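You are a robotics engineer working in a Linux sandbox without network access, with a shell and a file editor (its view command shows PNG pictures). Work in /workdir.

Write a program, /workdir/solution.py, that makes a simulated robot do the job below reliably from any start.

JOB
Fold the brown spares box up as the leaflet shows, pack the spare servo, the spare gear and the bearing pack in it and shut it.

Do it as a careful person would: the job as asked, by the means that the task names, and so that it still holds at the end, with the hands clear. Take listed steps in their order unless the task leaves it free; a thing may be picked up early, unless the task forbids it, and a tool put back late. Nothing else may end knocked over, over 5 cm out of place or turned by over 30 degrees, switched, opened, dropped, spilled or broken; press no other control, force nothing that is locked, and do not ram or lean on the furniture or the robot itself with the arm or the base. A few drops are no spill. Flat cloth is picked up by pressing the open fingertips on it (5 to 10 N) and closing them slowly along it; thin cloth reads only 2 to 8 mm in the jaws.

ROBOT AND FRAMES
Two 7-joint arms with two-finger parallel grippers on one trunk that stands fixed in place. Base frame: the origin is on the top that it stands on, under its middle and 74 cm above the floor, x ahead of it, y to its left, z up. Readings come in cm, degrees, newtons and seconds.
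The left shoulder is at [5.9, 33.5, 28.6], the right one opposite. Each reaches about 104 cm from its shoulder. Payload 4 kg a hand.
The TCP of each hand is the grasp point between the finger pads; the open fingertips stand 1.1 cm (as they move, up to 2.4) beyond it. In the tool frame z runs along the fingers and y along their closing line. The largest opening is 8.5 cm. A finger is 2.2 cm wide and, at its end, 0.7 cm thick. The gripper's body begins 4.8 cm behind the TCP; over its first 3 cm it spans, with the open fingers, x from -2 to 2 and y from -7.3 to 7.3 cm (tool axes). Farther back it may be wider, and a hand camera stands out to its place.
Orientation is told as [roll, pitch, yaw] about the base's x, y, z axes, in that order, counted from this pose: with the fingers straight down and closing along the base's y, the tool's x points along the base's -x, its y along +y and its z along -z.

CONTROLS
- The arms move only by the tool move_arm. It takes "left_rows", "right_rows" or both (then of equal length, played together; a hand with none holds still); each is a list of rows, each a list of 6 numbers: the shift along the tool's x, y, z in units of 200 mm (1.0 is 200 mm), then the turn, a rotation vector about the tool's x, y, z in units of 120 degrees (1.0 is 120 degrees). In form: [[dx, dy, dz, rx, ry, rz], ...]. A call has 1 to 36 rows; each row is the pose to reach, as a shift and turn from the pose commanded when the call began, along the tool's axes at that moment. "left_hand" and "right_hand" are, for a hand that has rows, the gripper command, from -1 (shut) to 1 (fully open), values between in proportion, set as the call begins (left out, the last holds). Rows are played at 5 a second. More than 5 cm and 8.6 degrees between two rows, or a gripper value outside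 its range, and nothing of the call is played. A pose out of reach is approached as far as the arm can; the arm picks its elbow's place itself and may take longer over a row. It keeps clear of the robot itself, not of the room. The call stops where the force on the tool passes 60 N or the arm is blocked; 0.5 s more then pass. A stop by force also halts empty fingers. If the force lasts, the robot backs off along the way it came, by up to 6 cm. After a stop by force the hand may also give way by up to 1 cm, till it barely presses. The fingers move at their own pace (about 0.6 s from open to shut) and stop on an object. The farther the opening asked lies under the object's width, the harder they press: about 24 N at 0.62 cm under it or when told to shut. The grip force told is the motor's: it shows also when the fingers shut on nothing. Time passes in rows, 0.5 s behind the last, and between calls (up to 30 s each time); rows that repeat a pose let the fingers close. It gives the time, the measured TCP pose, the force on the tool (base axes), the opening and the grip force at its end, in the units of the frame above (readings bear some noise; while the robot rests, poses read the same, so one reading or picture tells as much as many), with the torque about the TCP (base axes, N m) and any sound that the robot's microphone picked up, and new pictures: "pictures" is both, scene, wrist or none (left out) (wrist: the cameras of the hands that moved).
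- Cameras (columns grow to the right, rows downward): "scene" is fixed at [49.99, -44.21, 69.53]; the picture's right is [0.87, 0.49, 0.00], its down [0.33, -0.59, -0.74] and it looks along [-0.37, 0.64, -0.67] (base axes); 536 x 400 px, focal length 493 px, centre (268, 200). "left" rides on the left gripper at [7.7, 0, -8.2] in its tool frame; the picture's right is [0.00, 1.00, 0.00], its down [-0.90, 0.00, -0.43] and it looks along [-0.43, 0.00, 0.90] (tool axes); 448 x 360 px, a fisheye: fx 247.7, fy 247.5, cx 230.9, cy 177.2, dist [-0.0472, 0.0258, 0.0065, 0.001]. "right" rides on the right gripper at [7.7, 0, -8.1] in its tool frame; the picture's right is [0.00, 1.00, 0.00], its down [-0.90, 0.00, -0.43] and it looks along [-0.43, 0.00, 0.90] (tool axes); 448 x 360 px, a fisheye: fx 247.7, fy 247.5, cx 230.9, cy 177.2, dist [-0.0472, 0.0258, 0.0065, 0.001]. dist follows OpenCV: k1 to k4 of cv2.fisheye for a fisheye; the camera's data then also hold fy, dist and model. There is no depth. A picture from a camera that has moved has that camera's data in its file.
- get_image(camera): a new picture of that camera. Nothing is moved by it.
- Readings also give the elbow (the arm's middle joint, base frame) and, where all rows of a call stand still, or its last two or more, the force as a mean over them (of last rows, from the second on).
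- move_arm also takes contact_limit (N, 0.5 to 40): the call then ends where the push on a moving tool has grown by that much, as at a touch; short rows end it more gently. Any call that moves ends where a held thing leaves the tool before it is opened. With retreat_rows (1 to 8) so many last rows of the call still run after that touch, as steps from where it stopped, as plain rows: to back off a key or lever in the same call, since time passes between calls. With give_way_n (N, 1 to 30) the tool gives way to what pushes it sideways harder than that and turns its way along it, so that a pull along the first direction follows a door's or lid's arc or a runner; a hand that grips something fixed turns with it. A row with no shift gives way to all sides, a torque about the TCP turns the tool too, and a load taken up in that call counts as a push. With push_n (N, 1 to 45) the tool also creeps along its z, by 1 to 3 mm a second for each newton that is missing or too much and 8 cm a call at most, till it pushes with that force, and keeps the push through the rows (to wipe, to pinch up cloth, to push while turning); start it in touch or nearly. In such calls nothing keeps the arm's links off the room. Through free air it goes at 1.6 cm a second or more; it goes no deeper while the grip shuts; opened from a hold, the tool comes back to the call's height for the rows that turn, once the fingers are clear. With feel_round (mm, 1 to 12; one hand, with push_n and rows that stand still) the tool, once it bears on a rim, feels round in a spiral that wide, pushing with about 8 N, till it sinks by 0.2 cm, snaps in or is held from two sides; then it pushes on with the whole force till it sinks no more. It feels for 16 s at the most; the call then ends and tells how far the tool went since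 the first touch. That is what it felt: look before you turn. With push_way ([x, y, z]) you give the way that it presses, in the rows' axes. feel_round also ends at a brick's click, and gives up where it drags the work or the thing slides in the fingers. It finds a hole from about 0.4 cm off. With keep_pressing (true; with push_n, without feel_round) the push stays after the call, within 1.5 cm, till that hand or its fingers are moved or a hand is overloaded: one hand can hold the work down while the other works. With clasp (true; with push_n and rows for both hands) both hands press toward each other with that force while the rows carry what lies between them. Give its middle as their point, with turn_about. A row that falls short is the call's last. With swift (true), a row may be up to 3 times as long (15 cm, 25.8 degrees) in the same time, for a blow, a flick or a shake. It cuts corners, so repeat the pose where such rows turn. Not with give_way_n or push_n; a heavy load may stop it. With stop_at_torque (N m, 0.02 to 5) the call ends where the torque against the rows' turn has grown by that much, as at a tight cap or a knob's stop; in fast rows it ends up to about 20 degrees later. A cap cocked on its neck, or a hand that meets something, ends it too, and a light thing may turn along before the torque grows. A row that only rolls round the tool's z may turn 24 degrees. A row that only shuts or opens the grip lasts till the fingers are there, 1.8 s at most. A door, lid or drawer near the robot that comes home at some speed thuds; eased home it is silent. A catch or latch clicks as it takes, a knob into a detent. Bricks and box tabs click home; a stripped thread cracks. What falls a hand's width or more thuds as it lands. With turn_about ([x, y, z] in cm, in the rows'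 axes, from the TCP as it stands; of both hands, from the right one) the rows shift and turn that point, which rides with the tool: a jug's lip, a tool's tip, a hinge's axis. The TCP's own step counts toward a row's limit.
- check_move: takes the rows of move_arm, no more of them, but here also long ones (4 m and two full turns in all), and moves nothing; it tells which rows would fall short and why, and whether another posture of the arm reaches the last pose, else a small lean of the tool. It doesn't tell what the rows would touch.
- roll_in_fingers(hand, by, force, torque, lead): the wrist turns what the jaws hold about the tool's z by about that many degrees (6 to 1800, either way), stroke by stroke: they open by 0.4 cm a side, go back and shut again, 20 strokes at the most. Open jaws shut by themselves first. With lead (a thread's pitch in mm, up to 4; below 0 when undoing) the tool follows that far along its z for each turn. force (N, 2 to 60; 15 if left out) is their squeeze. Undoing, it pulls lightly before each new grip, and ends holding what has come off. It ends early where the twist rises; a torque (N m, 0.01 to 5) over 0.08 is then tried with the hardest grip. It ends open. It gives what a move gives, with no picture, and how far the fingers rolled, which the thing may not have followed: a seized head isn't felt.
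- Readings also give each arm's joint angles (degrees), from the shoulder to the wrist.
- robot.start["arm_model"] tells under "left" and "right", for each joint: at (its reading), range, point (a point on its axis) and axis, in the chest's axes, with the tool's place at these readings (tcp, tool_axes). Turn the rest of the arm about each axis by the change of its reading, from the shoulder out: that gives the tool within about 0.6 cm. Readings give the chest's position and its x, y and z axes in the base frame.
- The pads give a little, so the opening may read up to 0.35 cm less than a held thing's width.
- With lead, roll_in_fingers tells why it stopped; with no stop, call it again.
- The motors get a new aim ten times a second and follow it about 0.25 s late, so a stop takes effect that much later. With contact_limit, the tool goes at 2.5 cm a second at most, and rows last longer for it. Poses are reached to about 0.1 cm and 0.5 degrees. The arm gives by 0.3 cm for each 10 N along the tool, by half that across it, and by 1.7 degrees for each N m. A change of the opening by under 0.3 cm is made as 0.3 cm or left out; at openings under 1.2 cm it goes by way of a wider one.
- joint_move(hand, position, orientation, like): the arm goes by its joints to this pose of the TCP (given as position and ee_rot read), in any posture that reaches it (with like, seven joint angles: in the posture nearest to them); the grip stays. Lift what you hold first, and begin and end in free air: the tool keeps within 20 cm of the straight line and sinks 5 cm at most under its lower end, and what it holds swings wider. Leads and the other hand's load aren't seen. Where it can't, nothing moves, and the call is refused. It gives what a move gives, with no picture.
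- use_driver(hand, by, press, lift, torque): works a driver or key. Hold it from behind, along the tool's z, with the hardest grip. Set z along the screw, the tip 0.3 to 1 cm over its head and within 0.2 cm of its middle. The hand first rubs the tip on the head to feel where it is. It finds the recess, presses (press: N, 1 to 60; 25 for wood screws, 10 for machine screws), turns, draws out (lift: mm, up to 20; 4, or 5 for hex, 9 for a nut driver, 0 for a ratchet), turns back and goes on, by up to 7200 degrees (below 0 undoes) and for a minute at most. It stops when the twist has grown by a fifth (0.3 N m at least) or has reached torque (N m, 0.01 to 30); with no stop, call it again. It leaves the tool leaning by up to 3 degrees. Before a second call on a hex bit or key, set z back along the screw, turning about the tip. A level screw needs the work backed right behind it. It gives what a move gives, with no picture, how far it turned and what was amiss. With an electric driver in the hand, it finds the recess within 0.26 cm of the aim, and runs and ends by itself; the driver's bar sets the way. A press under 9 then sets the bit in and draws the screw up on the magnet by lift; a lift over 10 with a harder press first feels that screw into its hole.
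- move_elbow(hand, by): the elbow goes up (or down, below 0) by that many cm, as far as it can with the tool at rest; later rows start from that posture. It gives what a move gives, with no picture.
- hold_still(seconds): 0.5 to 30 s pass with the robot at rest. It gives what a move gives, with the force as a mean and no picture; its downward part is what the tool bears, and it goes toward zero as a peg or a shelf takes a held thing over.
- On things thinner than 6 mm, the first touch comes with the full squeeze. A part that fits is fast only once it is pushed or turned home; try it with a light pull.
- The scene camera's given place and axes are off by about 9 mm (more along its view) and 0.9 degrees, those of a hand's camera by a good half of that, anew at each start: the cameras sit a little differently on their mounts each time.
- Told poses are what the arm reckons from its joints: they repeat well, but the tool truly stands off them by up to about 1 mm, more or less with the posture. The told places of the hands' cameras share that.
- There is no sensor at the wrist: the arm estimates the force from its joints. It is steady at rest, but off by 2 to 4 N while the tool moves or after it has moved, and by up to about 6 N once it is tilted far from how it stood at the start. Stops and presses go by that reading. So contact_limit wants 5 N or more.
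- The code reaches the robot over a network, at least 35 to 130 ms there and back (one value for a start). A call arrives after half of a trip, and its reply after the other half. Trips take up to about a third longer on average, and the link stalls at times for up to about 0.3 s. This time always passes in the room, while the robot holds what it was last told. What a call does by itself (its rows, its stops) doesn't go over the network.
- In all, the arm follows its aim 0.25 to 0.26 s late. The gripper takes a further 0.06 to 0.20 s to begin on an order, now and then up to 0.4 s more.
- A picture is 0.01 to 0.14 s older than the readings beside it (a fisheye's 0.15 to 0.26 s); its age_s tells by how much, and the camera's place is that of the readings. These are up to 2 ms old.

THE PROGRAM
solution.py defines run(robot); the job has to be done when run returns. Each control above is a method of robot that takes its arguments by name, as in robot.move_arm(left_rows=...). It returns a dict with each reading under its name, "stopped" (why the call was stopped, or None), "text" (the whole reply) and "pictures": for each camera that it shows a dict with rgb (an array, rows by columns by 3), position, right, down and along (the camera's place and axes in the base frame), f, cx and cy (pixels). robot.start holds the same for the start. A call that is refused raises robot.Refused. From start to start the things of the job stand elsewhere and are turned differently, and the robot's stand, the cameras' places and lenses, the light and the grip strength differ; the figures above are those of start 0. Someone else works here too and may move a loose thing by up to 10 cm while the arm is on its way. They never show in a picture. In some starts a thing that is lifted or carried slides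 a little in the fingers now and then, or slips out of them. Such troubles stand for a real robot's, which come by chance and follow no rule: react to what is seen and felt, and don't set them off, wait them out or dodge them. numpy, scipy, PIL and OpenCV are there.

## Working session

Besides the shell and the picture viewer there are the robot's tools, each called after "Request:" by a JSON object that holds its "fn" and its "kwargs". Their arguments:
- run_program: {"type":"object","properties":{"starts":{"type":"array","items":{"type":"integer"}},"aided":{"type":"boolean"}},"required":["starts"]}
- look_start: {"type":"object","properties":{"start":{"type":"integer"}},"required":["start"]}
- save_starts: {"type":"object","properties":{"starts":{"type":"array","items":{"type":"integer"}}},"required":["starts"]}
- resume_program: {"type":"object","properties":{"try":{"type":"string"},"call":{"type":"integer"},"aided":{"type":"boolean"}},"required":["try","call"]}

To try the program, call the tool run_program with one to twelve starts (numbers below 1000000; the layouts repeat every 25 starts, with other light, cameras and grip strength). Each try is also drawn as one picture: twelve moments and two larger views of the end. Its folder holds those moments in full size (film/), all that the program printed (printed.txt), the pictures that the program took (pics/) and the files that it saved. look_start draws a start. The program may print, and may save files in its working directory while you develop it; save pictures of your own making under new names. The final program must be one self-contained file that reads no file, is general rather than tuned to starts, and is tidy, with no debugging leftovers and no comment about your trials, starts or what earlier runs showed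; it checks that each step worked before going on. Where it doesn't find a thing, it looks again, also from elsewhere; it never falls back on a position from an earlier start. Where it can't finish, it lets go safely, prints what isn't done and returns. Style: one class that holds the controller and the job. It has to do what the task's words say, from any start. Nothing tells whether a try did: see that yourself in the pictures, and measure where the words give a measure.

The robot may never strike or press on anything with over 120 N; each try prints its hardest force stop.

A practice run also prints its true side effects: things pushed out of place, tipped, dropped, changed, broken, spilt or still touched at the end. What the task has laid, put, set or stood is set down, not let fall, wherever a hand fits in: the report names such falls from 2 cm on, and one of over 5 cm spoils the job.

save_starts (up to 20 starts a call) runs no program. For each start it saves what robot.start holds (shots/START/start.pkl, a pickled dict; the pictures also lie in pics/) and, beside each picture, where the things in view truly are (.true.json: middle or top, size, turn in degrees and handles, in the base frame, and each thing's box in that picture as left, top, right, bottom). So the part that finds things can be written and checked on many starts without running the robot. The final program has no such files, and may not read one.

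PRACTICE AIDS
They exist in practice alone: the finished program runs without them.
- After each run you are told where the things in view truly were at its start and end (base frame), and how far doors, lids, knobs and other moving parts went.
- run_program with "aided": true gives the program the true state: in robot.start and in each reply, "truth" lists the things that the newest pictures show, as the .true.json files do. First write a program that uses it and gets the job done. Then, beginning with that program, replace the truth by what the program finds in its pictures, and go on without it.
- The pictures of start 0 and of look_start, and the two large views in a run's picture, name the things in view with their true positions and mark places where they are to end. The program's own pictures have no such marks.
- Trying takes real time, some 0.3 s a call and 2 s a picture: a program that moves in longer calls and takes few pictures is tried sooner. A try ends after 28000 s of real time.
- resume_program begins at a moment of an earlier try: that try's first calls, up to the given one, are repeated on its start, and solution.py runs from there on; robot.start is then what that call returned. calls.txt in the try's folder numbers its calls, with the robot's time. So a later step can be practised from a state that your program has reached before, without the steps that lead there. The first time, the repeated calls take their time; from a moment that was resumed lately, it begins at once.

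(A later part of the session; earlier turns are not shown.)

```bash
cd /workdir && cat src/c_ctrl.py src/d_plan.py
```

```text
class Unfinished(Exception):
    """A step that could not be done."""


class BoxPacker:
    """The controller of both arms, what is known of the table, and the job."""

    def __init__(self, robot):
        self.robot = robot
        self.reading = robot.start
        self.position, self.turn = {}, {}       # the poses last commanded
        for hand in HANDS:
            self.resync(hand)
        self.clicked = False                    # whether a click has been heard
        self.loads = dict.fromkeys(HANDS)       # the item that each hand carries
        self.gains, self.mounts = {}, {camera: np.zeros(6) for camera in CAMERAS}
        self.table = self.room = None           # the top's corners; the distances to what is fixed
        self.pose = np.zeros(3)                 # the box's x, y and yaw
        self.angles = {}                        # its creases
        self.items, self.packed = {}, []        # name -> x, y, yaw; the names of those in the box
        self.steps = {name: make_step(name) for stage in STAGES for name in stage}
        self.grasps = {name: grasp_stroke(name) for name in ITEMS}
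        self.done = []                          # the steps that are done
        self.plan = []                          # the steps to come, each with the box's pose for it
        self.random = np.random.default_rng(0)

    # ---------------------------------------------------------------------------- moving a hand
    def measured(self, hand):
        turn = Rotation.from_euler("xyz", self.reading[hand + "_ee_rot"], degrees=True).as_matrix()
        return np.array(self.reading[hand + "_position"], float), turn @ TOOL_DOWN

    def resync(self, hand):
        self.position[hand], self.turn[hand] = self.measured(hand)

    def opening(self, hand):
        return float(self.reading[hand + "_opening"])

    def force(self, hand):
        return np.array(self.reading[hand + "_wrist_force"], float)

    def wait(self, seconds):
        self.reading = self.robot.hold_still(seconds=seconds)

    def play(self, hand, poses, opening=None, **options):
        """Run the hand through poses.  Returns why it stopped early, or None."""
        poses = list(poses)
        poses[:1] = self.line((self.position[hand], self.turn[hand]), poses[0], 4.8)
        if opening is not None:
            options[hand + "_hand"] = float(np.clip(opening / 4.25 - 1.0, -1.0, 1.0))
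        while poses:
            batch, start, turn = poses[:36], self.position[hand], self.turn[hand]
            rows = [[*(turn.T @ (p - start) / 20.0), *(Rotation.from_matrix(turn.T @ r).as_rotvec(degrees=True) / 120.0)]
                    for p, r in batch]
            self.reading = self.robot.move_arm(**{hand + "_rows": np.array(rows).tolist()}, **options)
            stopped = self.reading["stopped"]
            self.clicked |= "click" in self.reading["text"]
            short = "out of reach" in self.reading["text"] and len(self.line(self.measured(hand), batch[-1], 0.5)) > 1
            if stopped or short:
                self.resync(hand)
                return stopped or "out of reach"
            self.position[hand], self.turn[hand] = batch[-1]
            poses = poses[36:]
        return None

    def line(self, start, end, step=4.0):
        """Poses along a straight line between two poses, without the first."""
        twist = Rotation.from_matrix(start[1].T @ end[1]).as_rotvec()
        count = int(max(1, np.ceil(np.linalg.norm(end[0] - start[0]) / step),
                        np.ceil(np.degrees(np.linalg.norm(twist)) / 7.5)))
        return [(start[0] + (end[0] - start[0]) * t, start[1] @ Rotation.from_rotvec(twist * t).as_matrix())
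                for t in np.arange(1, count + 1) / count]

    def follow(self, hand, places, turns=None, step=4.0, **options):
        """Move through places in straight lines."""
        poses = [(self.position[hand], self.turn[hand])]
        turns = np.broadcast_to(self.turn[hand] if turns is None else turns, (len(places), 3, 3))
        for place, turn in zip(places, turns):
            poses += self.line(poses[-1], (np.asarray(place, float), turn), step)
        return self.play(hand, poses[1:], **options)

    def shift(self, hand, by, **options):
        return self.follow(hand, [self.position[hand] + by], **options)

    def grip(self, hand, opening):
        self.play(hand, [(self.position[hand], self.turn[hand])] * 4, opening=opening)

    def touch(self, hand, by, limit=5.0, step=0.15):
        """Move until something is felt.  Returns whether it was."""
        return bool(self.shift(hand, np.asarray(by, float), step=step, contact_limit=limit))

    def push(self, hand, force, way, shifts, **options):
        """Push one way with a force while going through shifts, one for each row.  Returns why it stopped, or None."""
        poses = [(self.position[hand] + shift, self.turn[hand]) for shift in shifts]
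        stopped = self.play(hand, poses, push_n=force, push_way=(self.turn[hand].T @ way).tolist(), **options)
        self.resync(hand)
        return stopped

    def take_hold(self, hand, place, way, force):
        """Come down on the card and keep pressing while the other hand works.

        Returns how far the box has slid with the arm's give, or None if the hand has no hold.
        """
        if self.follow(hand, [place - 0.8 * way]) or not self.touch(hand, 1.8 * way):
            return None
        touched = self.position[hand]
        for share in (1.0, 0.6):
            if not self.push(hand, share * force, way, np.zeros((8, 3)), keep_pressing=True):
                return (self.position[hand] - touched) * [1, 1, 0]
        return None

    def let_go(self, hand, way=Z, rise=6.0):
        """End a press and draw back."""
        for _ in range(3):
            if not self.shift(hand, 2.0 * way, step=0.5):
                break
        self.resync(hand)
        self.shift(hand, rise * way)

    # ------------------------------------------------------------------------------- clearances
    def room_distance(self, points):
        cells = np.clip((points - GROUND[0, 0] + 0.5).astype(int), 0, np.array(self.room.shape) - 1)
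        return self.room[cells[..., 0], cells[..., 1], cells[..., 2]]

    def room_gap(self, balls):
        """How far an arm's balls keep from what is fixed; the fingers may touch the table."""
        centres, radii = balls
        gap = self.room_distance(centres)
        gap[..., FINGER_BALLS:] = np.minimum(gap, centres[..., 2] + 1.0)[..., FINGER_BALLS:]
        return (gap - radii).min(-1)

    def loose_gap(self, balls, besides=None):
        """How far balls keep from the box and the items."""
        centres, radii = balls
        gap = card_distance(to_local(self.pose, centres), self.angles)
        for x, y, _ in (pose for name, pose in self.items.items() if name != besides):
            beside = np.maximum(np.linalg.norm(centres[..., :2] - [x, y], axis=-1) - 0.9 * ITEM_RADIUS, 0.0)
            gap = np.minimum(gap, np.hypot(beside, np.maximum(centres[..., 2] - 2.4, 0.0)))
        return (gap - radii).min(-1)

    def standing_balls(self, hand):
        return arm_balls(hand, *self.measured(hand), self.opening(hand), np.array(self.reading[hand + "_elbow"]))

    def arm_gap(self, hand, position, turn, opening):
        """How far an arm would keep from the other one as that stands."""
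        return arms_gap(arm_balls(hand, position, turn, opening), self.standing_balls(OTHER[hand]))

    def free_gap(self, hand, position, turn, opening):
        """How far an arm in free air, with the item that it holds, keeps from everything."""
        centres, radii = arm_balls(hand, position, turn, opening)
        load = self.loads[hand]
        if load:
            rim = heading(np.arange(0.0, 360.0, 45.0)) * (ITEM_RADIUS - 1.0) + 1.2 * Z
            centres = np.concatenate([centres, position[..., None, :] + rim @ np.swapaxes(turn, -1, -2)], -2)
            radii = np.append(radii, [1.4] * len(rim))
        balls = (centres, radii)
        return np.min([self.room_gap(balls), self.loose_gap(balls, load), (centres[..., 2] - radii).min(-1) - 0.5,
                       arms_gap(balls, self.standing_balls(OTHER[hand]))], 0)

    def route(self, hand, start, goal, opening):
        """Joint sets from start to goal that keep clear of everything, or None."""
        def clear_part(a, b):
            """The joint sets on the way from a to b, up to the first that comes too close."""
            joints = np.linspace(a, b, int(np.abs(b - a) @ JOINT_LEVER / 1.5) + 2)
            places, turns = arm_pose(hand, joints)
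            near = np.linalg.norm(places[:, None] - ends, axis=-1) + np.abs(joints[:, None] - [start, goal]).max(-1) / 8
            wanted = np.minimum(3.0, (end_gaps - 0.4 + 0.15 * near).min(-1))
            wrist = dot(places - WRIST * turns[..., 2] - SHOULDER[hand], heading(joints[:, 0]))
            clear = (self.free_gap(hand, places, turns, opening) >= wanted) & (wrist > np.minimum(near.min(-1), 12.0))
            return joints[:len(joints) if clear.all() else np.argmin(clear)]

        def joined(a, b):
            part = clear_part(a, b)
            return len(part) and np.allclose(part[-1], b)

        def nearest(tree, joints):
            return tree[np.argmin(np.abs([way[-1] for way in tree] - joints) @ JOINT_LEVER)]

        ends, end_turns = arm_pose(hand, np.array([start, goal]))
        end_gaps = self.free_gap(hand, ends, end_turns, opening)
        trees, stops = ([[start]], [[goal]]), [start, goal]
        for attempt in range(2500):
            if attempt == 0 and joined(start, goal):
                break
            side = attempt % 2
            if attempt < 8 or self.random.random() < 0.4:
                offset = self.random.normal(0, min(attempt // 8, 8), 3) + (5.0 + 6.0 * (attempt // 2 % 4)) * Z
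                target = arm_joints(hand, ends[side] + offset, end_turns[side])
            else:
                low, high = np.sort([start, goal], 0) + np.outer([-1, 1], [30, 60, 60, 30, 40, 30])
                target = self.random.uniform(low, high)
            way = nearest(trees[side], target)
            part = clear_part(way[-1], np.clip(target, JOINT_LOW + 3, JOINT_HIGH - 3))
            if len(part) > 2:
                trees[side].append([*way, part[-2]])
                halves = [nearest(tree, part[-2]) for tree in trees]
                if joined(halves[0][-1], halves[1][-1]):
                    stops = halves[0] + halves[1][::-1]
                    break
        else:
            return None
        joints = [start]
        while len(stops) > 1:
            stops = stops[next((n for n in range(len(stops) - 1, 1, -1) if joined(stops[0], stops[n])), 1):]
            joints += list(np.linspace(joints[-1], stops[0], int(np.abs(stops[0] - joints[-1]) @ JOINT_LEVER / 1.5) + 2)[1:])
        return np.array(joints)

    def raise_elbow(self, hand):
        """Bring an elbow that has drifted aside back upright, where all planning has it."""
        upright = elbow_place(hand, arm_joints(hand, *self.measured(hand)))
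        if np.linalg.norm(upright - self.reading[hand + "_elbow"]) > 3.0:
            self.reading = self.robot.move_elbow(hand=hand, by=15.0)

    def settle_posture(self, hand, position, turn):
        like = np.insert(arm_joints(hand, position, turn) * JOINT_SIGN[hand], 2, 0.0)
        orientation = Rotation.from_matrix(turn @ TOOL_DOWN.T).as_euler("xyz", degrees=True)
        try:
            self.reading = self.robot.joint_move(hand=hand, position=position.tolist(),
                                                 orientation=orientation.tolist(), like=like.tolist())
        except self.robot.Refused:
            return False
        self.resync(hand)
        return True

    def travel(self, hand, position, turn, opening=None):
        """Go through free air to a pose."""
        width = self.opening(hand) if opening is None else max(opening, self.opening(hand))
        goal = arm_joints(hand, position, turn)
        for _ in range(3):
            joints = self.route(hand, arm_joints(hand, self.position[hand], self.turn[hand]), goal, width)
            if joints is None:
                raise Unfinished(f"the {hand} arm finds no clear way")
            poses = [(self.position[hand], self.turn[hand])]
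            dense = list(zip(*arm_pose(hand, joints))) + [(position, turn)]
            for here, ahead in zip(dense, dense[1:] + [None]):
                if ahead is None or len(self.line(poses[-1], ahead, 4.5)) > 1:
                    poses += self.line(poses[-1], here, 4.5)
            stopped = self.play(hand, poses[1:], opening=opening)
            if stopped and stopped != "out of reach" and "other arm" not in stopped:
                break
            for arm in (hand, OTHER[hand]):
                self.raise_elbow(arm)
            if not stopped:
                self.resync(hand)
                self.follow(hand, [position], turn)
                return
        raise Unfinished(f"the {hand} arm was stopped on its way ({stopped})")

    def stand_off(self, hand, wanted=None):
        """Take an arm up, away from the box and from the balls that the other arm wants to fill."""
        side = np.sign(SHOULDER[hand][1])
        azimuths, reaches = (grid.ravel() for grid in np.meshgrid(side * np.arange(-40.0, 121.0, 20.0), [32.0, 42.0]))
        places = SHOULDER[hand] * [1, 1, 0] + reaches[:, None] * heading(azimuths) + 30 * Z
        turns = tool_turn(azimuths)
        away = np.linalg.norm(places[:, :2] - self.pose[:2], axis=-1)
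        cost = 5.0 * shortfall(self.free_gap(hand, places, turns, 8.5), 4.0, 1.0)
        cost += 0.08 * np.abs(azimuths) - np.minimum(away, 50.0)
        if wanted is not None:
            gaps = arms_gap(arm_balls(hand, places[:, None], turns[:, None], 8.5), wanted)
            cost += 5.0 * np.maximum(8.0 - gaps.min(-1), 0.0)
        self.travel(hand, places[np.argmin(cost)], turns[np.argmin(cost)])

    def park(self, hand, wanted=None):
        """Get an arm out of the way; where the other one hems it in, that goes first."""
        try:
            self.stand_off(hand, wanted)
        except Unfinished:
            self.stand_off(OTHER[hand])
            self.stand_off(hand, wanted)

    def make_room(self, hand, places, turns, gap=5.0):
        """Park the other arm if it stands within a gap of these poses."""
        wanted = arm_balls(hand, places, turns, 8.5)
        if arms_gap(wanted, self.standing_balls(OTHER[hand])).min() < gap:
            self.park(OTHER[hand], wanted)

    def go(self, hand, position, turn, opening=None):
        """Travel to a pose, and get the other arm out of the way if need be."""
        self.make_room(hand, position[None], turn[None], 2.5)
        try:
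            self.travel(hand, position, turn, opening)
        except Unfinished:
            self.make_room(hand, position[None], turn[None], np.inf)
            self.travel(hand, position, turn, opening)

    # --------------------------------------------------------------------------------- planning
    def placed(self, pose, stroke, index):
        """The places and orientations of a stroke's variant in the base frame."""
        return to_world(pose, stroke.places[index]), spin(Z, pose[2]) @ stroke.turns[index]

    def reach_costs(self, hand, poses, stroke):
        """What each variant of a stroke costs this arm, for each pose of the thing that it acts on."""
        poses = np.reshape(poses, (-1, 1, 1, 3))
        places = to_world(poses, stroke.places[:, stroke.samples])
        turns = spin(Z, poses[..., 2]) @ stroke.turns[:, stroke.samples]
        joints = arm_joints(hand, places, turns)
        across = -np.sign(SHOULDER[hand][1]) * places[..., -1, 1]
        cost = stroke.cost + shortfall(joint_room(joints).min(-1), 9.0, 0.0) + 0.06 * np.maximum(across, 0.0)
        cost += 1.5 * (np.abs(joints[..., 5]).max(-1) / 90.0) ** 2
        cost += 0.2 * np.maximum((-np.sign(SHOULDER[hand][1]) * joints[..., 0]).max(-1) - 95.0, 0.0)
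        if stroke.presses:                      # an outstretched arm gives way, the more so with a leaning hand
            tilts = np.degrees(np.arccos(np.clip(-turns[..., 2, 2], -1.0, 1.0)))
            cost += shortfall((joints[..., 2] - 0.05 * tilts ** 2).min(-1), 20.0, 0.0) / 2
        cost[np.abs(np.diff(joints, axis=-2)).max((-1, -2), initial=0) > 100] = np.inf
        able = np.isfinite(cost)
        balls = arm_balls(hand, places[able], turns[able], stroke.openings.max(), elbow_place(hand, joints[able]))
        cost[able] += shortfall(self.room_gap(balls).min(-1), 4.0, 1.0)
        return cost

    def assign(self, pose, name):
        """The best way to do a step with the box at pose: its cost, the working hand and both variants."""
        def balls(hand, stroke, variants, samples):
            places, turns = (part[:, samples] for part in self.placed(pose, stroke, variants))
            return arm_balls(hand, places, turns, stroke.openings.max())

        step, best = self.steps[name], (np.inf, None, None, None)
        for hand in HANDS:
            cost = self.reach_costs(hand, pose, step.work).T - step.least
            if cost.min() + step.hold.cost.min() >= best[0]:
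                continue
            cost = cost + self.reach_costs(OTHER[hand], pose, step.hold)
            i, k = np.unravel_index(np.argsort(cost + step.crowding, axis=None)[:16], cost.shape)
            gap = arms_gap(balls(hand, step.work, i, step.work.samples), balls(OTHER[hand], step.hold, k, step.beside))
            total = cost[i, k] + shortfall(gap.min(-1), *HAND_MARGIN)
            n = int(np.argmin(total))
            if total[n] < best[0]:
                best = (float(total[n]), hand, i[n], k[n])
        return best

    def box_room(self, poses, angles, needed=()):
        """By how much the box, and some needed points, would stay on the table and off what is fixed."""
        poses = np.reshape(poses, (-1, 1, 3))
        bearing = [[x, y, 0.0] for x in (-6.5, 6.5) for y in (-9.0, 9.0)] + [[0.0, 14.0, 0.0]] + list(needed)
        clear = self.room_distance(to_world(poses, box_rim(angles))).min(-1) - 1.5
        return np.minimum(clear, inside(self.table, to_world(poses, bearing)).min(-1) - 1.0)

    def tow_leg(self, poses, stroke):
        """The best hand and variant to slide the box through poses, or None."""
        costs = np.array([self.reach_costs(hand, poses, stroke).max(0) for hand in HANDS])
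        hand, index = np.unravel_index(np.argmin(costs), costs.shape)
        return SimpleNamespace(hand=HANDS[hand], index=index, poses=poses) if costs.min() < 14 else None

    def tow_legs(self, start, goal, angles, stroke, vias=()):
        """Straight legs that bring the box to goal, or None; vias are stops that have served before."""
        goal = np.append(goal[:2], start[2] + wrap(goal[2] - start[2]))
        least = min(*self.box_room([start, goal], angles), 0.0) - 0.5
        scatter = np.array([12.0, 12.0, 25.0 if raised_sides(angles) else 0.0])
        ways = [[], *([*vias[n:]] for n in reversed(range(len(vias))))]
        for attempt in range(150):
            shares = np.sort(self.random.uniform(0.0, 1.0, (1 + (attempt > 80), 3)), 0)
            ways.append(start + (goal - start) * shares + self.random.normal(0, min(attempt / 40, 1), shares.shape) * scatter)
        for way in ways:
            stops = [start, *(via + 360.0 * np.round((start[2] - via[2]) / 360.0) * Z for via in way), goal]
            paths = [np.linspace(a, b, int(np.abs((b - a) / [2.0, 2.0, 4.0]).max()) + 2) for a, b in zip(stops, stops[1:])]
            if self.box_room(np.concatenate(paths), angles).min() >= least:
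                legs = [self.tow_leg(poses, stroke) for poses in paths]
                if all(legs):
                    return legs
        return None

    def step_room(self, poses, name, angles):
        """What a step costs for the box being near an edge or a fixed thing."""
        work = self.steps[name].work
        moving = [crease for crease in PANELS if len({state.get(crease) for state in work.states}) > 1]
        states = [{**angles, **{crease: work.states[j].get(crease, 0.0) for crease in moving}} for j in work.samples[1::2]]
        return shortfall(np.min([self.box_room(poses, state, self.steps[name].support) for state in states], 0), 2.0, 0.0) / 3

    def next_station(self, poses, bounds, stages, here, angles):
        """Of poses, the one at which the most of the next steps go well: the pose, those steps, and the way there."""
        def worth_at(k, exact):
            steps, worth, state = [], -np.abs(wrap(poses[k] - here)) @ toll, angles
            for stage in stages:
                ranked = sorted((bounds[name][k], name) for name in stage)
                for bound, name in ranked:
                    cost = bound
                    if exact and bound < (FAIR_COST if steps else np.inf):
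                        cost = self.step_room(poses[k], name, state)[0] + self.assign(poses[k], name)[0]
                    if cost < (FAIR_COST if steps else np.inf):
                        steps, worth, state = steps + [(name, cost)], worth + FAIR_COST - cost, {**state, **OUTCOME[name]}
                if not set(stage) <= {name for name, _ in steps}:
                    break
            return worth if steps else -np.inf, steps

        toll = np.array([0.08, 0.08, 0.05] if raised_sides(angles) else [0.25, 0.25, 1e3])
        stroke = tow_stroke(angles)
        hopes = np.array([worth_at(k, False)[0] for k in range(len(poses))])
        best, station = -100.0, None
        for k in np.argsort(-hopes):
            if hopes[k] <= best:
                break
            worth, steps = worth_at(k, True)
            legs = self.tow_legs(here, poses[k], angles, stroke) if worth > best else None
            if legs:
                best, station = worth, (poses[k], steps, legs)
        if station is None:
            raise Unfinished(f"no place was found where both arms can fold the {stages[0][0]}")
        return station

    def make_plan(self):
        """Choose the order of the steps and where the box stands for each; the flat blank cannot be turned."""
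        def grid(spacing, yaws):
            offsets = np.stack(np.meshgrid(*[np.arange(-75.0, 76.0, spacing)] * 2, yaws), -1).reshape(-1, 3)
            reach = [np.linalg.norm((self.pose + offsets)[:, :2] - SHOULDER[hand][:2], axis=-1) for hand in HANDS]
            return self.pose + offsets[np.max(reach, 0) < 74]

        poses = np.concatenate([grid(1.5, [0.0]), grid(3.0, np.setdiff1d(np.arange(-180.0, 180.0, 15.0), 0.0))])
        poses = poses[(poses[:, 0] > -3) & (self.box_room(poses, self.angles) > -8)]
        stages = remaining(STAGES, self.done)
        bounds, angles = {}, self.angles
        for stage in stages:
            for name in stage:
                step, bounds[name] = self.steps[name], self.step_room(poses, name, angles)
                for batch in np.array_split(np.flatnonzero(bounds[name] < np.inf), 20):
                    cost = np.min([self.reach_costs(hand, poses[batch], step.work) for hand in HANDS], 0)
                    bounds[name][batch] += (cost + (step.hold.cost + step.crowding).min(1)).min(1) - step.least + 0.5
            for name in stage:
                angles = {**angles, **OUTCOME[name]}
        self.plan, here, angles = [], self.pose, self.angles
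        while stages:
            here, steps, legs = self.next_station(poses, bounds, stages, here, angles)
            for name, cost in steps:
                self.plan.append(SimpleNamespace(name=name, pose=here, cost=cost, legs=legs, rim=box_rim(angles)))
                angles, legs = {**angles, **OUTCOME[name]}, []
            stages = remaining(stages, dict(steps))

    def in_the_way(self, spots):
        """By how much items at these spots would lie within the room that the plan still needs."""
        gaps = []
        for entry in self.plan:
            for poses, margin in [(entry.pose, 5.0), *((leg.poses[:, None], 1.5) for leg in entry.legs)]:
                gaps.append(cdist(spots[:, :2], to_world(poses, entry.rim).reshape(-1, 3)[:, :2]).min(1) - margin)
        return ITEM_RADIUS - np.min(gaps, 0)

    def grasp_costs(self, hand, name, poses, height=0.0):
        """What each way of grasping an item costs this arm, for each of its poses."""
        stroke = self.grasps[name]
        cost = self.reach_costs(hand, poses, stroke)
        k, i = np.nonzero(np.isfinite(cost))
        places = to_world(poses[k], stroke.places[i, -1]) + height * Z
        opening = stroke.widths[i].max(initial=0.0) + 1.2
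        gap = self.loose_gap(hand_balls(places, spin(Z, poses[k, 2]) @ stroke.turns[i, -1], opening), besides=name)
        cost[k, i] += shortfall(gap, 1.2, -0.4)
        return cost

    def choose_grasp(self, name, goals, tolls, height):
        """The best hand, grasp and goal to move an item by, or None."""
        costs = np.array([self.grasp_costs(hand, name, self.items[name][None]) + self.grasp_costs(hand, name, goals, height)
                          + tolls[:, None] for hand in HANDS])
        hand, goal, index = np.unravel_index(np.argmin(costs), costs.shape)
        return (HANDS[hand], index, goals[goal]) if costs.min() < np.inf else None

    def free_spots(self, name):
        """Poses on the bare table, out of the plan's way, where an item may wait."""
        spots = GROUND[::4, ::4].reshape(-1, 3)
        spots = spots[(inside(self.table, spots) > 6) & (self.room_distance(spots + 3 * Z) > 8)]
        spots = spots[(self.in_the_way(spots) < -1.5) & (cdist(spots, to_world(self.pose, box_rim(self.angles))).min(1) > 8)]
        spots = spots[self.loose_gap((spots[:, None], np.array([7.0])), besides=name) > 0]
        return np.concatenate([spots + yaw * Z for yaw in range(0, 360, 60)])
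```

```bash
cd /workdir && cat src/e_see.py src/g_end.py; cat my/mk.sh; cat my/lg.sh
```

```text
    # ----------------------------------------------------------------------------------- seeing
    def robot_balls(self):
        return [np.concatenate(part) for part in zip(post_balls(), *map(self.standing_balls, HANDS))]

    def shoot(self, cameras=CAMERAS):
        """Pictures with the arms at rest, each with where the robot's parts were."""
        self.wait(0.5)
        return [(camera, self.robot.get_image(camera=camera)["pictures"][camera], self.robot_balls()) for camera in cameras]

    def views_of(self, shots):
        return [make_view(camera, picture, self.gains[camera], self.mounts[camera], balls) for camera, picture, balls in shots]

    def peek(self, hand, spot, height, earlier):
        """Take a hand's camera over a spot, turned unlike the earlier times, which it adds to."""
        stroke = view_stroke(height)
        pose = np.array([spot[0], spot[1], 0.0])
        places, turns = self.placed(pose, stroke, slice(None))
        cost = self.reach_costs(hand, pose, stroke)[0] + shortfall(self.loose_gap(hand_balls(places[:, 0], turns[:, 0])), 4.0, 2.0)
        for turn in earlier:
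            cost += 6.0 * np.maximum(turns[:, 0, :, 0] @ turn[:, 0], 0.0)
        best = np.argmin(cost)
        if cost[best] == np.inf:
            return []
        self.go(hand, places[best, 0], turns[best, 0])
        earlier.append(turns[best, 0])
        return self.shoot([hand])

    def lookouts(self, spot):
        """Pictures from one high place after another, those near a spot first."""
        spots = GROUND[::22, ::22].reshape(-1, 3)
        spots = spots[inside(self.table, spots) > 0]
        for place in spots[np.argsort(np.linalg.norm(spots[:, :2] - spot[:2], axis=-1))]:
            for hand in sorted(HANDS, key=lambda hand: abs(np.linalg.norm(place - SHOULDER[hand]) - 50.0)):
                shots = self.peek(hand, place, 30.0, [])
                if shots:
                    yield shots
                    break

    def survey(self):
        """Find the table, the leaflet, the blank and the items from high up."""
        shots = [(camera, picture, self.robot_balls()) for camera, picture in self.robot.start["pictures"].items()]
        perches = {}
        for hand in HANDS:
            offset = (self.position[hand] - SHOULDER[hand]) * [1, 1, 0]
            perches[hand] = SHOULDER[hand] * [1, 1, 0] + np.clip(np.linalg.norm(offset), 32.0, 40.0) * unit(offset) + 44.0 * Z
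            self.follow(hand, [self.position[hand] + 6.0 * Z, perches[hand]])
        shots += self.shoot(HANDS)
        for twist in (0.0, 50.0, -50.0):
            for hand, perch in perches.items():
                self.settle_posture(hand, perch, tool_turn(azimuth_of(perch - SHOULDER[hand]) + twist))
            shots += self.shoot()
            self.gains = {camera: colour_gains([picture for name, picture, _ in shots if name == camera]) for camera in CAMERAS}
            views = self.views_of(shots)
            self.table = find_table(views)
            if self.table is not None:
                break
        else:
            raise Unfinished("the table was not seen")
        walls = find_walls(views, self.table)
        self.room = room_distances(find_leaflet(views, self.table, walls), walls)
        self.pose = locate_box(views, self.table, {}).pose
        more = self.lookouts(self.pose)
        while not self.calibrate(views):
            shots = next(more, None)
            if shots is None:
                raise Unfinished("the blank was not found")
            views += self.views_of(shots)
            self.pose = locate_box(views, self.table, {}).pose
        self.see_items(views)
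        for name in ITEMS:
            if name not in self.items:
                self.seek_item(name)

    def calibrate(self, views):
        """Fit the flat blank together with the errors of the cameras' mounts.  Returns whether that worked."""
        fit = fit_box(views, self.pose, {}, {}, tune=True)
        if is_sound(fit):
            self.pose = fit.pose
            self.mounts.update({view.camera: view.mount for view in views})
        for view in views:
            view.mount = self.mounts[view.camera]
        return is_sound(fit)

    def study_blank(self):
        """Look at the flat blank closely from several sides, to know both hand cameras well."""
        shots = []
        for hand in HANDS:
            earlier = []
            for spot, height in (((0, -8, 0), 16.0), ((0, 14, 0), 18.0), ((0, 2, 0), 22.0)):
                shots += self.peek(hand, to_world(self.pose, spot), height, earlier)
        shots += self.shoot(["scene"])
        self.calibrate(self.views_of(shots))

    def see_items(self, views):
        """Note the items that the views show.  Returns their names."""
        seen = []
        for name in ITEMS:
            found, old = list(sightings(views, name, self.table)), self.items.get(name)
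            near = [(pose, doubt) for pose, doubt in found if old is not None and np.linalg.norm(pose[:2] - old[:2]) < 12.0]
            if found:
                pose, doubt = min(near or found, key=lambda sighting: sighting[1])
                if old is None or doubt < 0.25 or np.linalg.norm(pose[:2] - old[:2]) > 1.0 + 3.0 * doubt:
                    yaw = 0.0 if old is None else old[2]
                    pose[2] = 0.0 if name == "spare gear" else yaw + wrap(2 * (pose[2] - yaw)) / 2
                    self.items[name] = pose
                seen.append(name)
        return seen

    def seek_item(self, name):
        """Look for an item from other places."""
        for shots in self.lookouts(self.items.get(name, np.zeros(3))):
            if name in self.see_items(self.views_of(shots)):
                return
        raise Unfinished(f"the {name} was not found")

    def look(self, step=None):
        """Bring the box's pose up to date and, after a step, the creases that it was to change."""
        guesses = [{**self.angles, **OUTCOME[step]}, self.angles] if step else [self.angles]
        names = list(ENOUGH.get(step, ()))
        views, more = self.views_of(self.shoot()), self.lookouts(self.pose)
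        for _ in range(5):
            for searching in (False, True):
                fit = read_box(views, guesses, names, self.pose, self.table if searching else None)
                if is_sound(fit):
                    self.pose, self.angles = fit.pose, fit.angles
                    self.see_items(views)
                    return
            views = views[-3:] + self.views_of(next(more, []))
        raise Unfinished("the box was lost from sight")

    def withdraw(self):
        """Set down what is carried, let go of the card, and lift the hands off."""
        for hand in HANDS:
            self.resync(hand)
            if self.loads[hand]:
                self.touch(hand, (1.5 - self.position[hand][2]) * Z, limit=8.0, step=0.5)
            if self.loads[hand] or 0.12 < self.opening(hand) < 0.8:
                self.grip(hand, min(self.opening(hand) + 1.5, 8.5))
        for hand in sorted(HANDS, key=lambda hand: -self.position[hand][2]):
            self.shift(hand, max(18.0 - self.position[hand][2], 0.0) * Z, contact_limit=15.0)

    def run(self):
        try:
            self.do_job()
        except (Unfinished, self.robot.Refused) as trouble:
            unfolded = [f"fold the {name}" for stage in remaining(STAGES, self.done) for name in stage]
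            unpacked = [f"pack the {name}" for name in ITEMS if name not in self.packed]
            print(f"Stopped: {trouble}.  Not done: {', '.join(unfolded + unpacked) or 'clear the hands'}.")
            self.withdraw()
        else:
            print("The box is folded, packed and shut.")


def run(robot):
    BoxPacker(robot).run()
# usage: mk.sh script [run call]
cd /workdir; cat src/*.py my/dev.py > solution.py
python - "$2" "$3" >> solution.py <<'F'
import sys,pickle,glob,zlib,base64
if sys.argv[1]:
    S=pickle.load(open(glob.glob(f'runs/{sys.argv[1]}*/states.pkl')[0],'rb')); n=int(sys.argv[2])
    print('STATE =',(n,base64.b64encode(zlib.compress(S[n]))))
else: print('STATE = None')
F
cat my/$1.py >> solution.py; python -m py_compile solution.py
# usage: lg.sh RUNPREFIX : only the unusual lines of each log
for d in /workdir/runs/$1*; do echo "#### $(basename $d)"; python - $d/log.txt <<'G'
import sys,re
head='';by=''
for l in open(sys.argv[1]):
    l=l.rstrip()
    if l.endswith('arm can: row 1'): continue
    if l.startswith('=='): head=l; by=''; continue
    if l.startswith('  by'): by=l; continue
    bad=any(k in l for k in ('STOP','SHORT','FAILED','FINISHED','calibrate','heard','t=','NOTE')) or l.startswith('plan')
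    if l.startswith('  look'):
        m=re.search(r'err \[(.*?)\]',l)
        if m:
            e=[abs(float(x)) for x in m.group(1).split(',')]; bad=e[0]+e[1]>0.8 or e[2]>1.6 or any(abs(int(a)-int(b))>8 for a,b in re.findall(r'\((-?\d+), (-?\d+)\)',l)) or not l.rstrip().endswith('}')
    if bad:
        if head: print(head+by); head=''
        print(l[:230].replace('; the commanded pose is now the measured one','').replace('hand out of reach, approached as far as the arm can','').replace("'",''))
G
done
```

```bash
cd /workdir && cat src/f_job.py
```

```text
    # ----------------------------------------------------------------------------- moving things
    def has_moved(self, before, after):
        return np.abs(wrap(after - before)) @ [1.0, 1.0, 0.2] > 2.0

    def tow(self, entry):
        """Slide the box one leg nearer to where an entry of the plan wants it."""
        stroke = tow_stroke(self.angles)
        pinch = bool(raised_sides(self.angles))
        goal = entry.pose if pinch else np.append(entry.pose[:2], self.pose[2])
        vias = [leg.poses[-1] for leg in entry.legs[:-1] if self.has_moved(self.pose, leg.poses[-1])]
        entry.legs = self.tow_legs(self.pose, goal, self.angles, stroke, vias)
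        if entry.legs is None:
            self.make_plan()
            return
        self.clear_items()
        hand, index, poses = entry.legs[0].hand, entry.legs[0].index, entry.legs[0].poses
        places = to_world(poses, stroke.places[index, 1])
        turns = spin(Z, poses[:, 2]) @ stroke.turns[index, 1]
        self.make_room(hand, places, turns)
        self.go(hand, to_world(self.pose, stroke.places[index, 0]), turns[0], opening=stroke.openings[0])
        self.look()
        if self.has_moved(poses[0], self.pose):
            return
        (over, down), (turn, _) = self.placed(self.pose, stroke, index)
        if pinch:
            self.follow(hand, [over, down], turn)
            self.grip(hand, 0.0)
            if 0.12 < self.opening(hand) < 0.8:
                self.follow(hand, places[1:], turns[1:], step=1.5)
                self.pose = self.pose_held(hand, stroke, index)
            self.release(hand, stroke.openings[0])
        else:
            way = np.append(poses[-1, :2] - self.pose[:2], 0.0)
            way *= min(1.0, 13.0 / np.linalg.norm(way))
            slip = 0.3 * way
            self.follow(hand, [over - slip / 2], turn)
            self.drag(hand, down - slip / 2, way + slip, 12.0)
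            self.pose = self.pose + way
        self.look()

    def drag(self, hand, place, way, force):
        """Press on a thing and slide it along the table."""
        self.follow(hand, [place + 0.7 * Z])
        self.touch(hand, -1.7 * Z)
        shifts = np.linspace(0.0 * way, way, int(np.linalg.norm(way) / 0.65) + 2)
        self.push(hand, force, -Z, [*np.zeros((5, 3)), *shifts, way])
        self.let_go(hand)

    def nudge(self, name):
        """Drag an item that no arm can grasp to where one can.  Returns False if that cannot be done either."""
        stroke, start = drag_stroke([0.0, 0.0, ITEM_HEIGHT]), self.items[name]
        if min(self.grasp_costs(hand, name, start[None]).min() for hand in HANDS) < np.inf:
            return False
        goals = start + np.concatenate([length * heading(np.arange(0.0, 360.0, 30.0)) for length in (4.0, 8.0)])
        paths = np.linspace(start, goals, 5, axis=1)
        centres = paths[:, 1:] * [1, 1, 0] + ITEM_HEIGHT * Z
        room = np.minimum(self.room_distance(centres), inside(self.table, centres)).min(-1) - ITEM_RADIUS
        room = np.minimum(room, self.loose_gap((centres, np.array([ITEM_RADIUS])), besides=name))
        tolls = np.min([self.grasp_costs(hand, name, goals).min(-1) for hand in HANDS], 0) + shortfall(room, 3.0, -1.0)
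        costs = np.array([[self.reach_costs(hand, path, stroke).max(0) for path in paths] for hand in HANDS]) + tolls[:, None]
        if costs.min() == np.inf:
            return False
        hand, goal, index = np.unravel_index(np.argmin(costs), costs.shape)
        if self.hover(name, HANDS[hand], stroke, index, 0.0):
            (over, down), (turn, _) = self.placed(self.items[name], stroke, index)
            self.follow(HANDS[hand], [over], turn)
            self.drag(HANDS[hand], down, goals[goal] - start, 7.0)
            self.find_again(name)
        return True

    def find_again(self, name, cameras=CAMERAS):
        """Bring an item's pose up to date.  Returns whether the arms could stay where they are for that."""
        seen = name in self.see_items(self.views_of(self.shoot(cameras)))
        if not seen:
            self.seek_item(name)
        return seen

    def hover(self, name, hand, stroke, index, opening):
        """Take a hand over an item and look at it closely.  Returns whether it lies where it was thought to."""
        before = self.items[name]
        places, turns = self.placed(before, stroke, index)
        self.go(hand, places[0], turns[0], opening=opening)
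        return self.find_again(name, [hand]) and not self.has_moved(before, self.items[name])

    def pose_held(self, hand, stroke, index):
        """The box's pose, from that of the hand that pinches it."""
        position, turn = self.measured(hand)
        yaw = azimuth_of((turn @ stroke.turns[index, 1].T)[:, 0])
        return np.append((position - to_world([0, 0, yaw], stroke.places[index, 1]))[:2], yaw)

    def release(self, hand, opening):
        """Open the fingers and rise."""
        for _ in range(2):
            self.grip(hand, opening)
        self.shift(hand, 7.0 * Z)

    def carry(self, name, goals, tolls, height=0.0):
        """Pick an item up and set it down at the best of some poses.  Returns False if no arm can."""
        stroke = self.grasps[name]
        choice = self.choose_grasp(name, goals, tolls, height)
        if choice is None:
            return False
        hand, index, goal = choice
        width = stroke.widths[index]
        ends = [self.placed(pose, stroke, index) for pose in (self.items[name], goal)]
        self.make_room(hand, *map(np.concatenate, zip(*ends)))
        if not self.hover(name, hand, stroke, index, width + JAW_ROOM):
            return True
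        (over, down), (turn, _) = self.placed(self.items[name], stroke, index)
        (above, set_down), (end_turn, _) = ends[1]
        self.follow(hand, [over, down + 3.0 * Z], turn)
        self.touch(hand, -3.0 * Z, limit=10.0, step=0.5)
        self.grip(hand, width - 1.0)
        self.loads[hand] = name

        def holding():
            return -0.7 < self.opening(hand) - width < 0.9

        if holding() and not self.shift(hand, over - down):
            try:
                self.go(hand, above + height * Z, end_turn)
            except Unfinished:
                if holding():
                    raise
        if holding():
            self.follow(hand, [self.position[hand] * [1, 1, 0] + (set_down[2] + height + 2.5) * Z])
            self.touch(hand, -2.6 * Z, limit=8.0, step=0.3)
        self.release(hand, width + 1.4)
        self.loads[hand] = None
        self.find_again(name)
        return True

    def clear_items(self):
        """Move the items that lie where the box or the hands will have to go."""
        for name in ITEMS:
            for _ in range(5):
                if name in self.packed or self.in_the_way(self.items[name][None])[0] <= 0:
                    break
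                spots = self.free_spots(name)
                tolls = 0.1 * np.linalg.norm(spots[:, :2] - self.items[name][:2], axis=-1)
                if not (self.carry(name, spots, tolls) or self.nudge(name)):
                    break

    def pack(self, name):
        """Put an item on its place on the box's floor."""
        for _ in range(8):
            x, y, _ = np.abs(to_local(self.pose, self.items[name] * [1, 1, 0]))
            if x < 6.8 and y < 4.6:
                self.packed.append(name)
                return
            slot = to_world(self.pose, [*ITEMS[name].slot, 0.0])
            if not self.carry(name, slot + np.arange(0.0, 360.0, 30.0)[:, None] * Z, np.zeros(12), CARD):
                spots = self.free_spots(name)
                reach = np.max([self.grasp_costs(hand, name, spots).min(-1) for hand in HANDS], 0)
                if not (self.carry(name, spots, reach) or self.nudge(name)):
                    self.seek_item(name)
        raise Unfinished(f"the {name} could not be packed")

    # ---------------------------------------------------------------------------------- folding
    def reach_station(self):
        """Get the box to where the next step can be done.  Returns the working hand and both variants."""
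        for _ in range(14):
            self.clear_items()
            entry = self.plan[0]
            cost, *choice = self.assign(self.pose, entry.name)
            cost += self.step_room(self.pose, entry.name, self.angles)[0]
            off = np.linalg.norm(self.pose[:2] - entry.pose[:2])
            if cost < max(entry.cost + 2.5, FAIR_COST) and off < 3.0:
                entry.legs = []
                return choice
            if off < 0.7 and (abs(wrap(self.pose[2] - entry.pose[2])) < 2.0 or not raised_sides(self.angles)):
                self.make_plan()
            else:
                self.tow(entry)
        raise Unfinished("the box could not be moved to where the arms reach it")

    def engage(self):
        """Bring both hands over their places for the next step.  Returns the working hand and both variants."""
        for _ in range(4):
            hand, i, k = self.reach_station()
            step, before = self.steps[self.plan[0].name], self.pose
            moves = [(OTHER[hand], step.hold, k), (hand, step.work, i)]
            hovers = {arm: [part[0] for part in self.placed(before, stroke, index)] for arm, stroke, index in moves}
            if self.arm_gap(OTHER[hand], *hovers[OTHER[hand]], 0.0) < 2.0:
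                moves.reverse()
            arm, stroke, _ = moves[0]
            self.go(arm, *hovers[arm], opening=stroke.openings[0])
            arm, stroke, _ = moves[1]
            try:
                self.travel(arm, *hovers[arm], opening=stroke.openings[0])
            except Unfinished:
                for arm in HANDS:
                    self.park(arm)
                continue
            self.look()
            if not self.has_moved(before, self.pose):
                return hand, i, k
        raise Unfinished("the hands could not be brought to the box")

    def overbend(self, hand, seconds):
        """Make up for the arm's give at the end of a swing, and stay there while the crease sets."""
        goal = self.position[hand]
        for _ in range(2):
            lag = goal - self.measured(hand)[0]
            if np.linalg.norm(lag) > 0.12 and np.linalg.norm(self.force(hand)) < 20.0:
                self.shift(hand, lag * min(1.0, 0.7 / np.linalg.norm(lag)))
        self.wait(seconds)

    def feel_edge(self, hand, place, outward, force):
        """Slide the fingers along the table until they bear on a flat panel's edge.  Returns whether they do."""
        self.follow(hand, [place + 0.8 * Z])
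        self.follow(hand, [place - 0.15 * Z], step=0.25)
        rest, way = self.force(hand) @ outward, EDGE_GAP - 0.3
        while (place - self.measured(hand)[0]) @ outward < EDGE_GAP + 1.5:
            if self.shift(hand, -way * outward, step=0.2):
                break
            missing = force - (self.force(hand) @ outward - rest)
            if missing < 1.0:
                return True
            way = np.clip(0.035 * missing, 0.12, 0.4)
        return False

    def swing_panel(self, name, hand, places, attempt):
        """Crease a panel or an ear, then let it spring back under the fingers."""
        swing = np.array([state[name] for state in self.steps[name].work.states])
        outward = spin(Z, self.pose[2]) @ PANELS[name][2]
        flat = name in CREASES and self.angles.get(name, 0.0) < 12.0
        if flat and self.feel_edge(hand, places[1], outward, 14.0 + 2.0 * attempt):
            places = places + ((self.measured(hand)[0] - places[1]) @ outward + EDGE_GAP) * outward
            places += np.outer(np.interp(swing, [20, 70], [1.0, 0.0]), self.position[hand] - places[2])
            self.follow(hand, places[3:12], step=0.2)
            self.follow(hand, places[12:])
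        else:
            self.follow(hand, places[1:])
        self.overbend(hand, {"inner wall": 3.0, "lid flap": 0.5}.get(name, 15.0))
        self.follow(hand, places[swing > 0.4 * swing[-1]][::-2])
        self.shift(hand, (1.5 * outward if name in CREASES else 0.0) + 0.5 * Z)

    def raise_front_wall(self, hand, places, turns):
        self.follow(hand, places[1:2], turns[1:2])
        self.grip(hand, 0.0)
        if self.opening(hand) > 0.12:
            self.follow(hand, places[2:])
            self.wait(5.0)
            self.follow(hand, places[-1:-8:-1])
        for _ in range(2):
            self.grip(hand, 4.0)

    def rub_down(self, hand, lean):
        """Keep the fingers flat against the inner wall and draw it down, by friction and by the step above the pads."""
        frame = spin(Z, self.pose[2])
        for _ in range(36):
            _, squeeze, press = self.force(hand) @ frame
            position, turn = self.measured(hand)
            _, y, z = to_local(self.pose, position + TIP * turn[:, 2])
            if press > (38.0 if self.clicked else 42.0) or z < 0.9 or y < -7.6:
                return
            skew = np.clip(0.7 * (np.degrees(-turn[:, 2] @ frame[:, 1]) - lean), -1.0, 1.0)
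            step = [0.0, np.clip(0.04 * (squeeze - 21.0), -0.3, 0.1), -0.28 * (squeeze > 17.0 or press > 8.0)]
            if self.follow(hand, [self.position[hand] + frame @ step], spin(frame @ X, skew) @ self.turn[hand], step=0.11):
                return

    def roll_over(self, hand, places):
        """Push the front wall up and take the fingers down inside it.  Returns whether they got there.

        The inner wall may land on the ears' tips; it slides off as the fingers go on toward the front.
        """
        if self.follow(hand, places[:2]) or self.follow(hand, places[2:6], step=0.5, contact_limit=20.0):
            return False
        for x, y, z in places[6:]:
            lowest = self.position[hand][2] - (48.0 - self.force(hand)[2]) / 28.0
            self.follow(hand, [(x, y, max(z, lowest))], step=0.15)
        self.angles["inner wall"] = max(self.angles["inner wall"], 55.0)
        return self.measured(hand)[0][2] < places[-1, 2] + 1.5

    def latch_inner_wall(self, hand):
        """Roll the inner wall over the ears and rub it down until its tabs click home."""
        frame, turn = spin(Z, self.pose[2]), self.turn[hand]
        places = to_world(self.pose, on_tips((frame.T @ turn)[None], roll_path(self.angles)[0])[0])
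        self.clicked = False
        if self.roll_over(hand, places):
            self.angles.update(UNLATCHED)
            for lean in (0.0, 1.0, -0.7):
                self.rub_down(hand, lean)
                if self.clicked:
                    break
                self.shift(hand, (places[-1] - self.position[hand]) * Z, step=0.2)
            self.follow(hand, [self.measured(hand)[0] + frame @ [0.0, 0.0, 0.3]], step=0.3)
            self.follow(hand, [self.position[hand] + frame @ [0.0, 1.5, 0.3]], turn, step=0.5)

    def raise_back_wall(self, hand, places, turns):
        self.follow(hand, places[1:3], turns[1:3], step=1.0)
        self.follow(hand, places[3:])
        self.wait(15.0)
        self.follow(hand, places[:12:-1])
        self.shift(hand, spin(Z, self.pose[2]) @ [0.0, 3.0, 3.0])

    def shut_lid(self, rear, paths):
        front, phases, frame = OTHER[rear], self.steps["lid"].work.phases, spin(Z, self.pose[2])

        def part(hand, phase, step, **options):
            places, turns = paths[hand]
            return self.follow(hand, places[phases == phase] + drift, turns[phases == phase], step=step, **options)

        drift = self.take_hold(front, paths[front][0][1], frame @ BRACE, 35.0)
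        if drift is None:
            self.let_go(front, -frame @ BRACE)
            return
        self.pose = self.pose + drift
        part(rear, "push", 2.0)
        self.let_go(front, -frame @ BRACE, 0.2)
        part(front, "unbrace", 2.0)
        part(front, "reach", 4.0)
        part(front, "take", 0.5)
        part(rear, "stop", 3.0)
        tucked = not part(front, "tuck", 0.3, contact_limit=18.0)
        part(front, "leave", 0.15)
        part(front, "over", 2.0)
        if tucked and not part(front, "press", 0.2, contact_limit=20.0):
            self.wait(15.0)
        self.shift(front, 3.0 * Z, step=0.3)
        self.shift(rear, frame @ [0.0, 2.0, 0.0], step=0.3)
        self.shift(front, 7.0 * Z)
        self.shift(rear, 10.0 * Z)

    def fold_held(self, name, hand, paths, attempt):
        """Fold with one hand while the other holds the box down."""
        for arm, (places, turns) in paths.items():
            self.follow(arm, places[:1], turns[:1])
        drift = self.take_hold(OTHER[hand], paths[OTHER[hand]][0][-1], -Z, 45.0 if name == "wall top" else 38.0)
        if drift is not None:
            self.pose, places, turns = self.pose + drift, paths[hand][0] + drift, paths[hand][1]
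            if name == "front wall":
                self.raise_front_wall(hand, places, turns)
            elif name == "wall top":
                self.latch_inner_wall(hand)
            elif name == "back wall":
                self.raise_back_wall(hand, places, turns)
            else:
                self.swing_panel(name, hand, places, attempt)
            height = max(self.position[hand][2] + 4.0, 9.5)
            self.follow(hand, [np.append(place[:2], height) for place in (self.position[hand], places[0])])
        self.let_go(OTHER[hand])

    def fold_next(self, attempt):
        """Try the next step of the plan once.  Returns its name and whether it worked."""
        hand, i, k = self.engage()
        name = self.plan[0].name
        step = self.steps[name]
        paths = {hand: self.placed(self.pose, step.work, i), OTHER[hand]: self.placed(self.pose, step.hold, k)}
        step.work.cost[i] += 1.5                # another try had better go about it differently
        step.hold.cost[k] += 1.0
        if name == "lid":
            self.shut_lid(hand, paths)
        else:
            self.fold_held(name, hand, paths, attempt)
        self.look(name)
        return name, all(self.angles[crease] >= least for crease, least in ENOUGH[name].items())

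    # ---------------------------------------------------------------------------------- the job
    def do_job(self):
        self.survey()
        self.make_plan()
        self.reach_station()
        self.study_blank()
        self.do_steps()

    def do_steps(self):
        attempt = 0
        while self.plan:
            if self.plan[0].name == "lid":
                self.reach_station()
                for name in ITEMS:
                    if name not in self.packed:
                        self.pack(name)
            name, worked = self.fold_next(attempt)
            attempt = 0 if worked else attempt + 1
            if worked:
                self.done.append(self.plan.pop(0).name)
            elif attempt == 4:
                raise Unfinished(f"the {name} did not stay folded")
        for hand in HANDS:
            self.park(hand)
```

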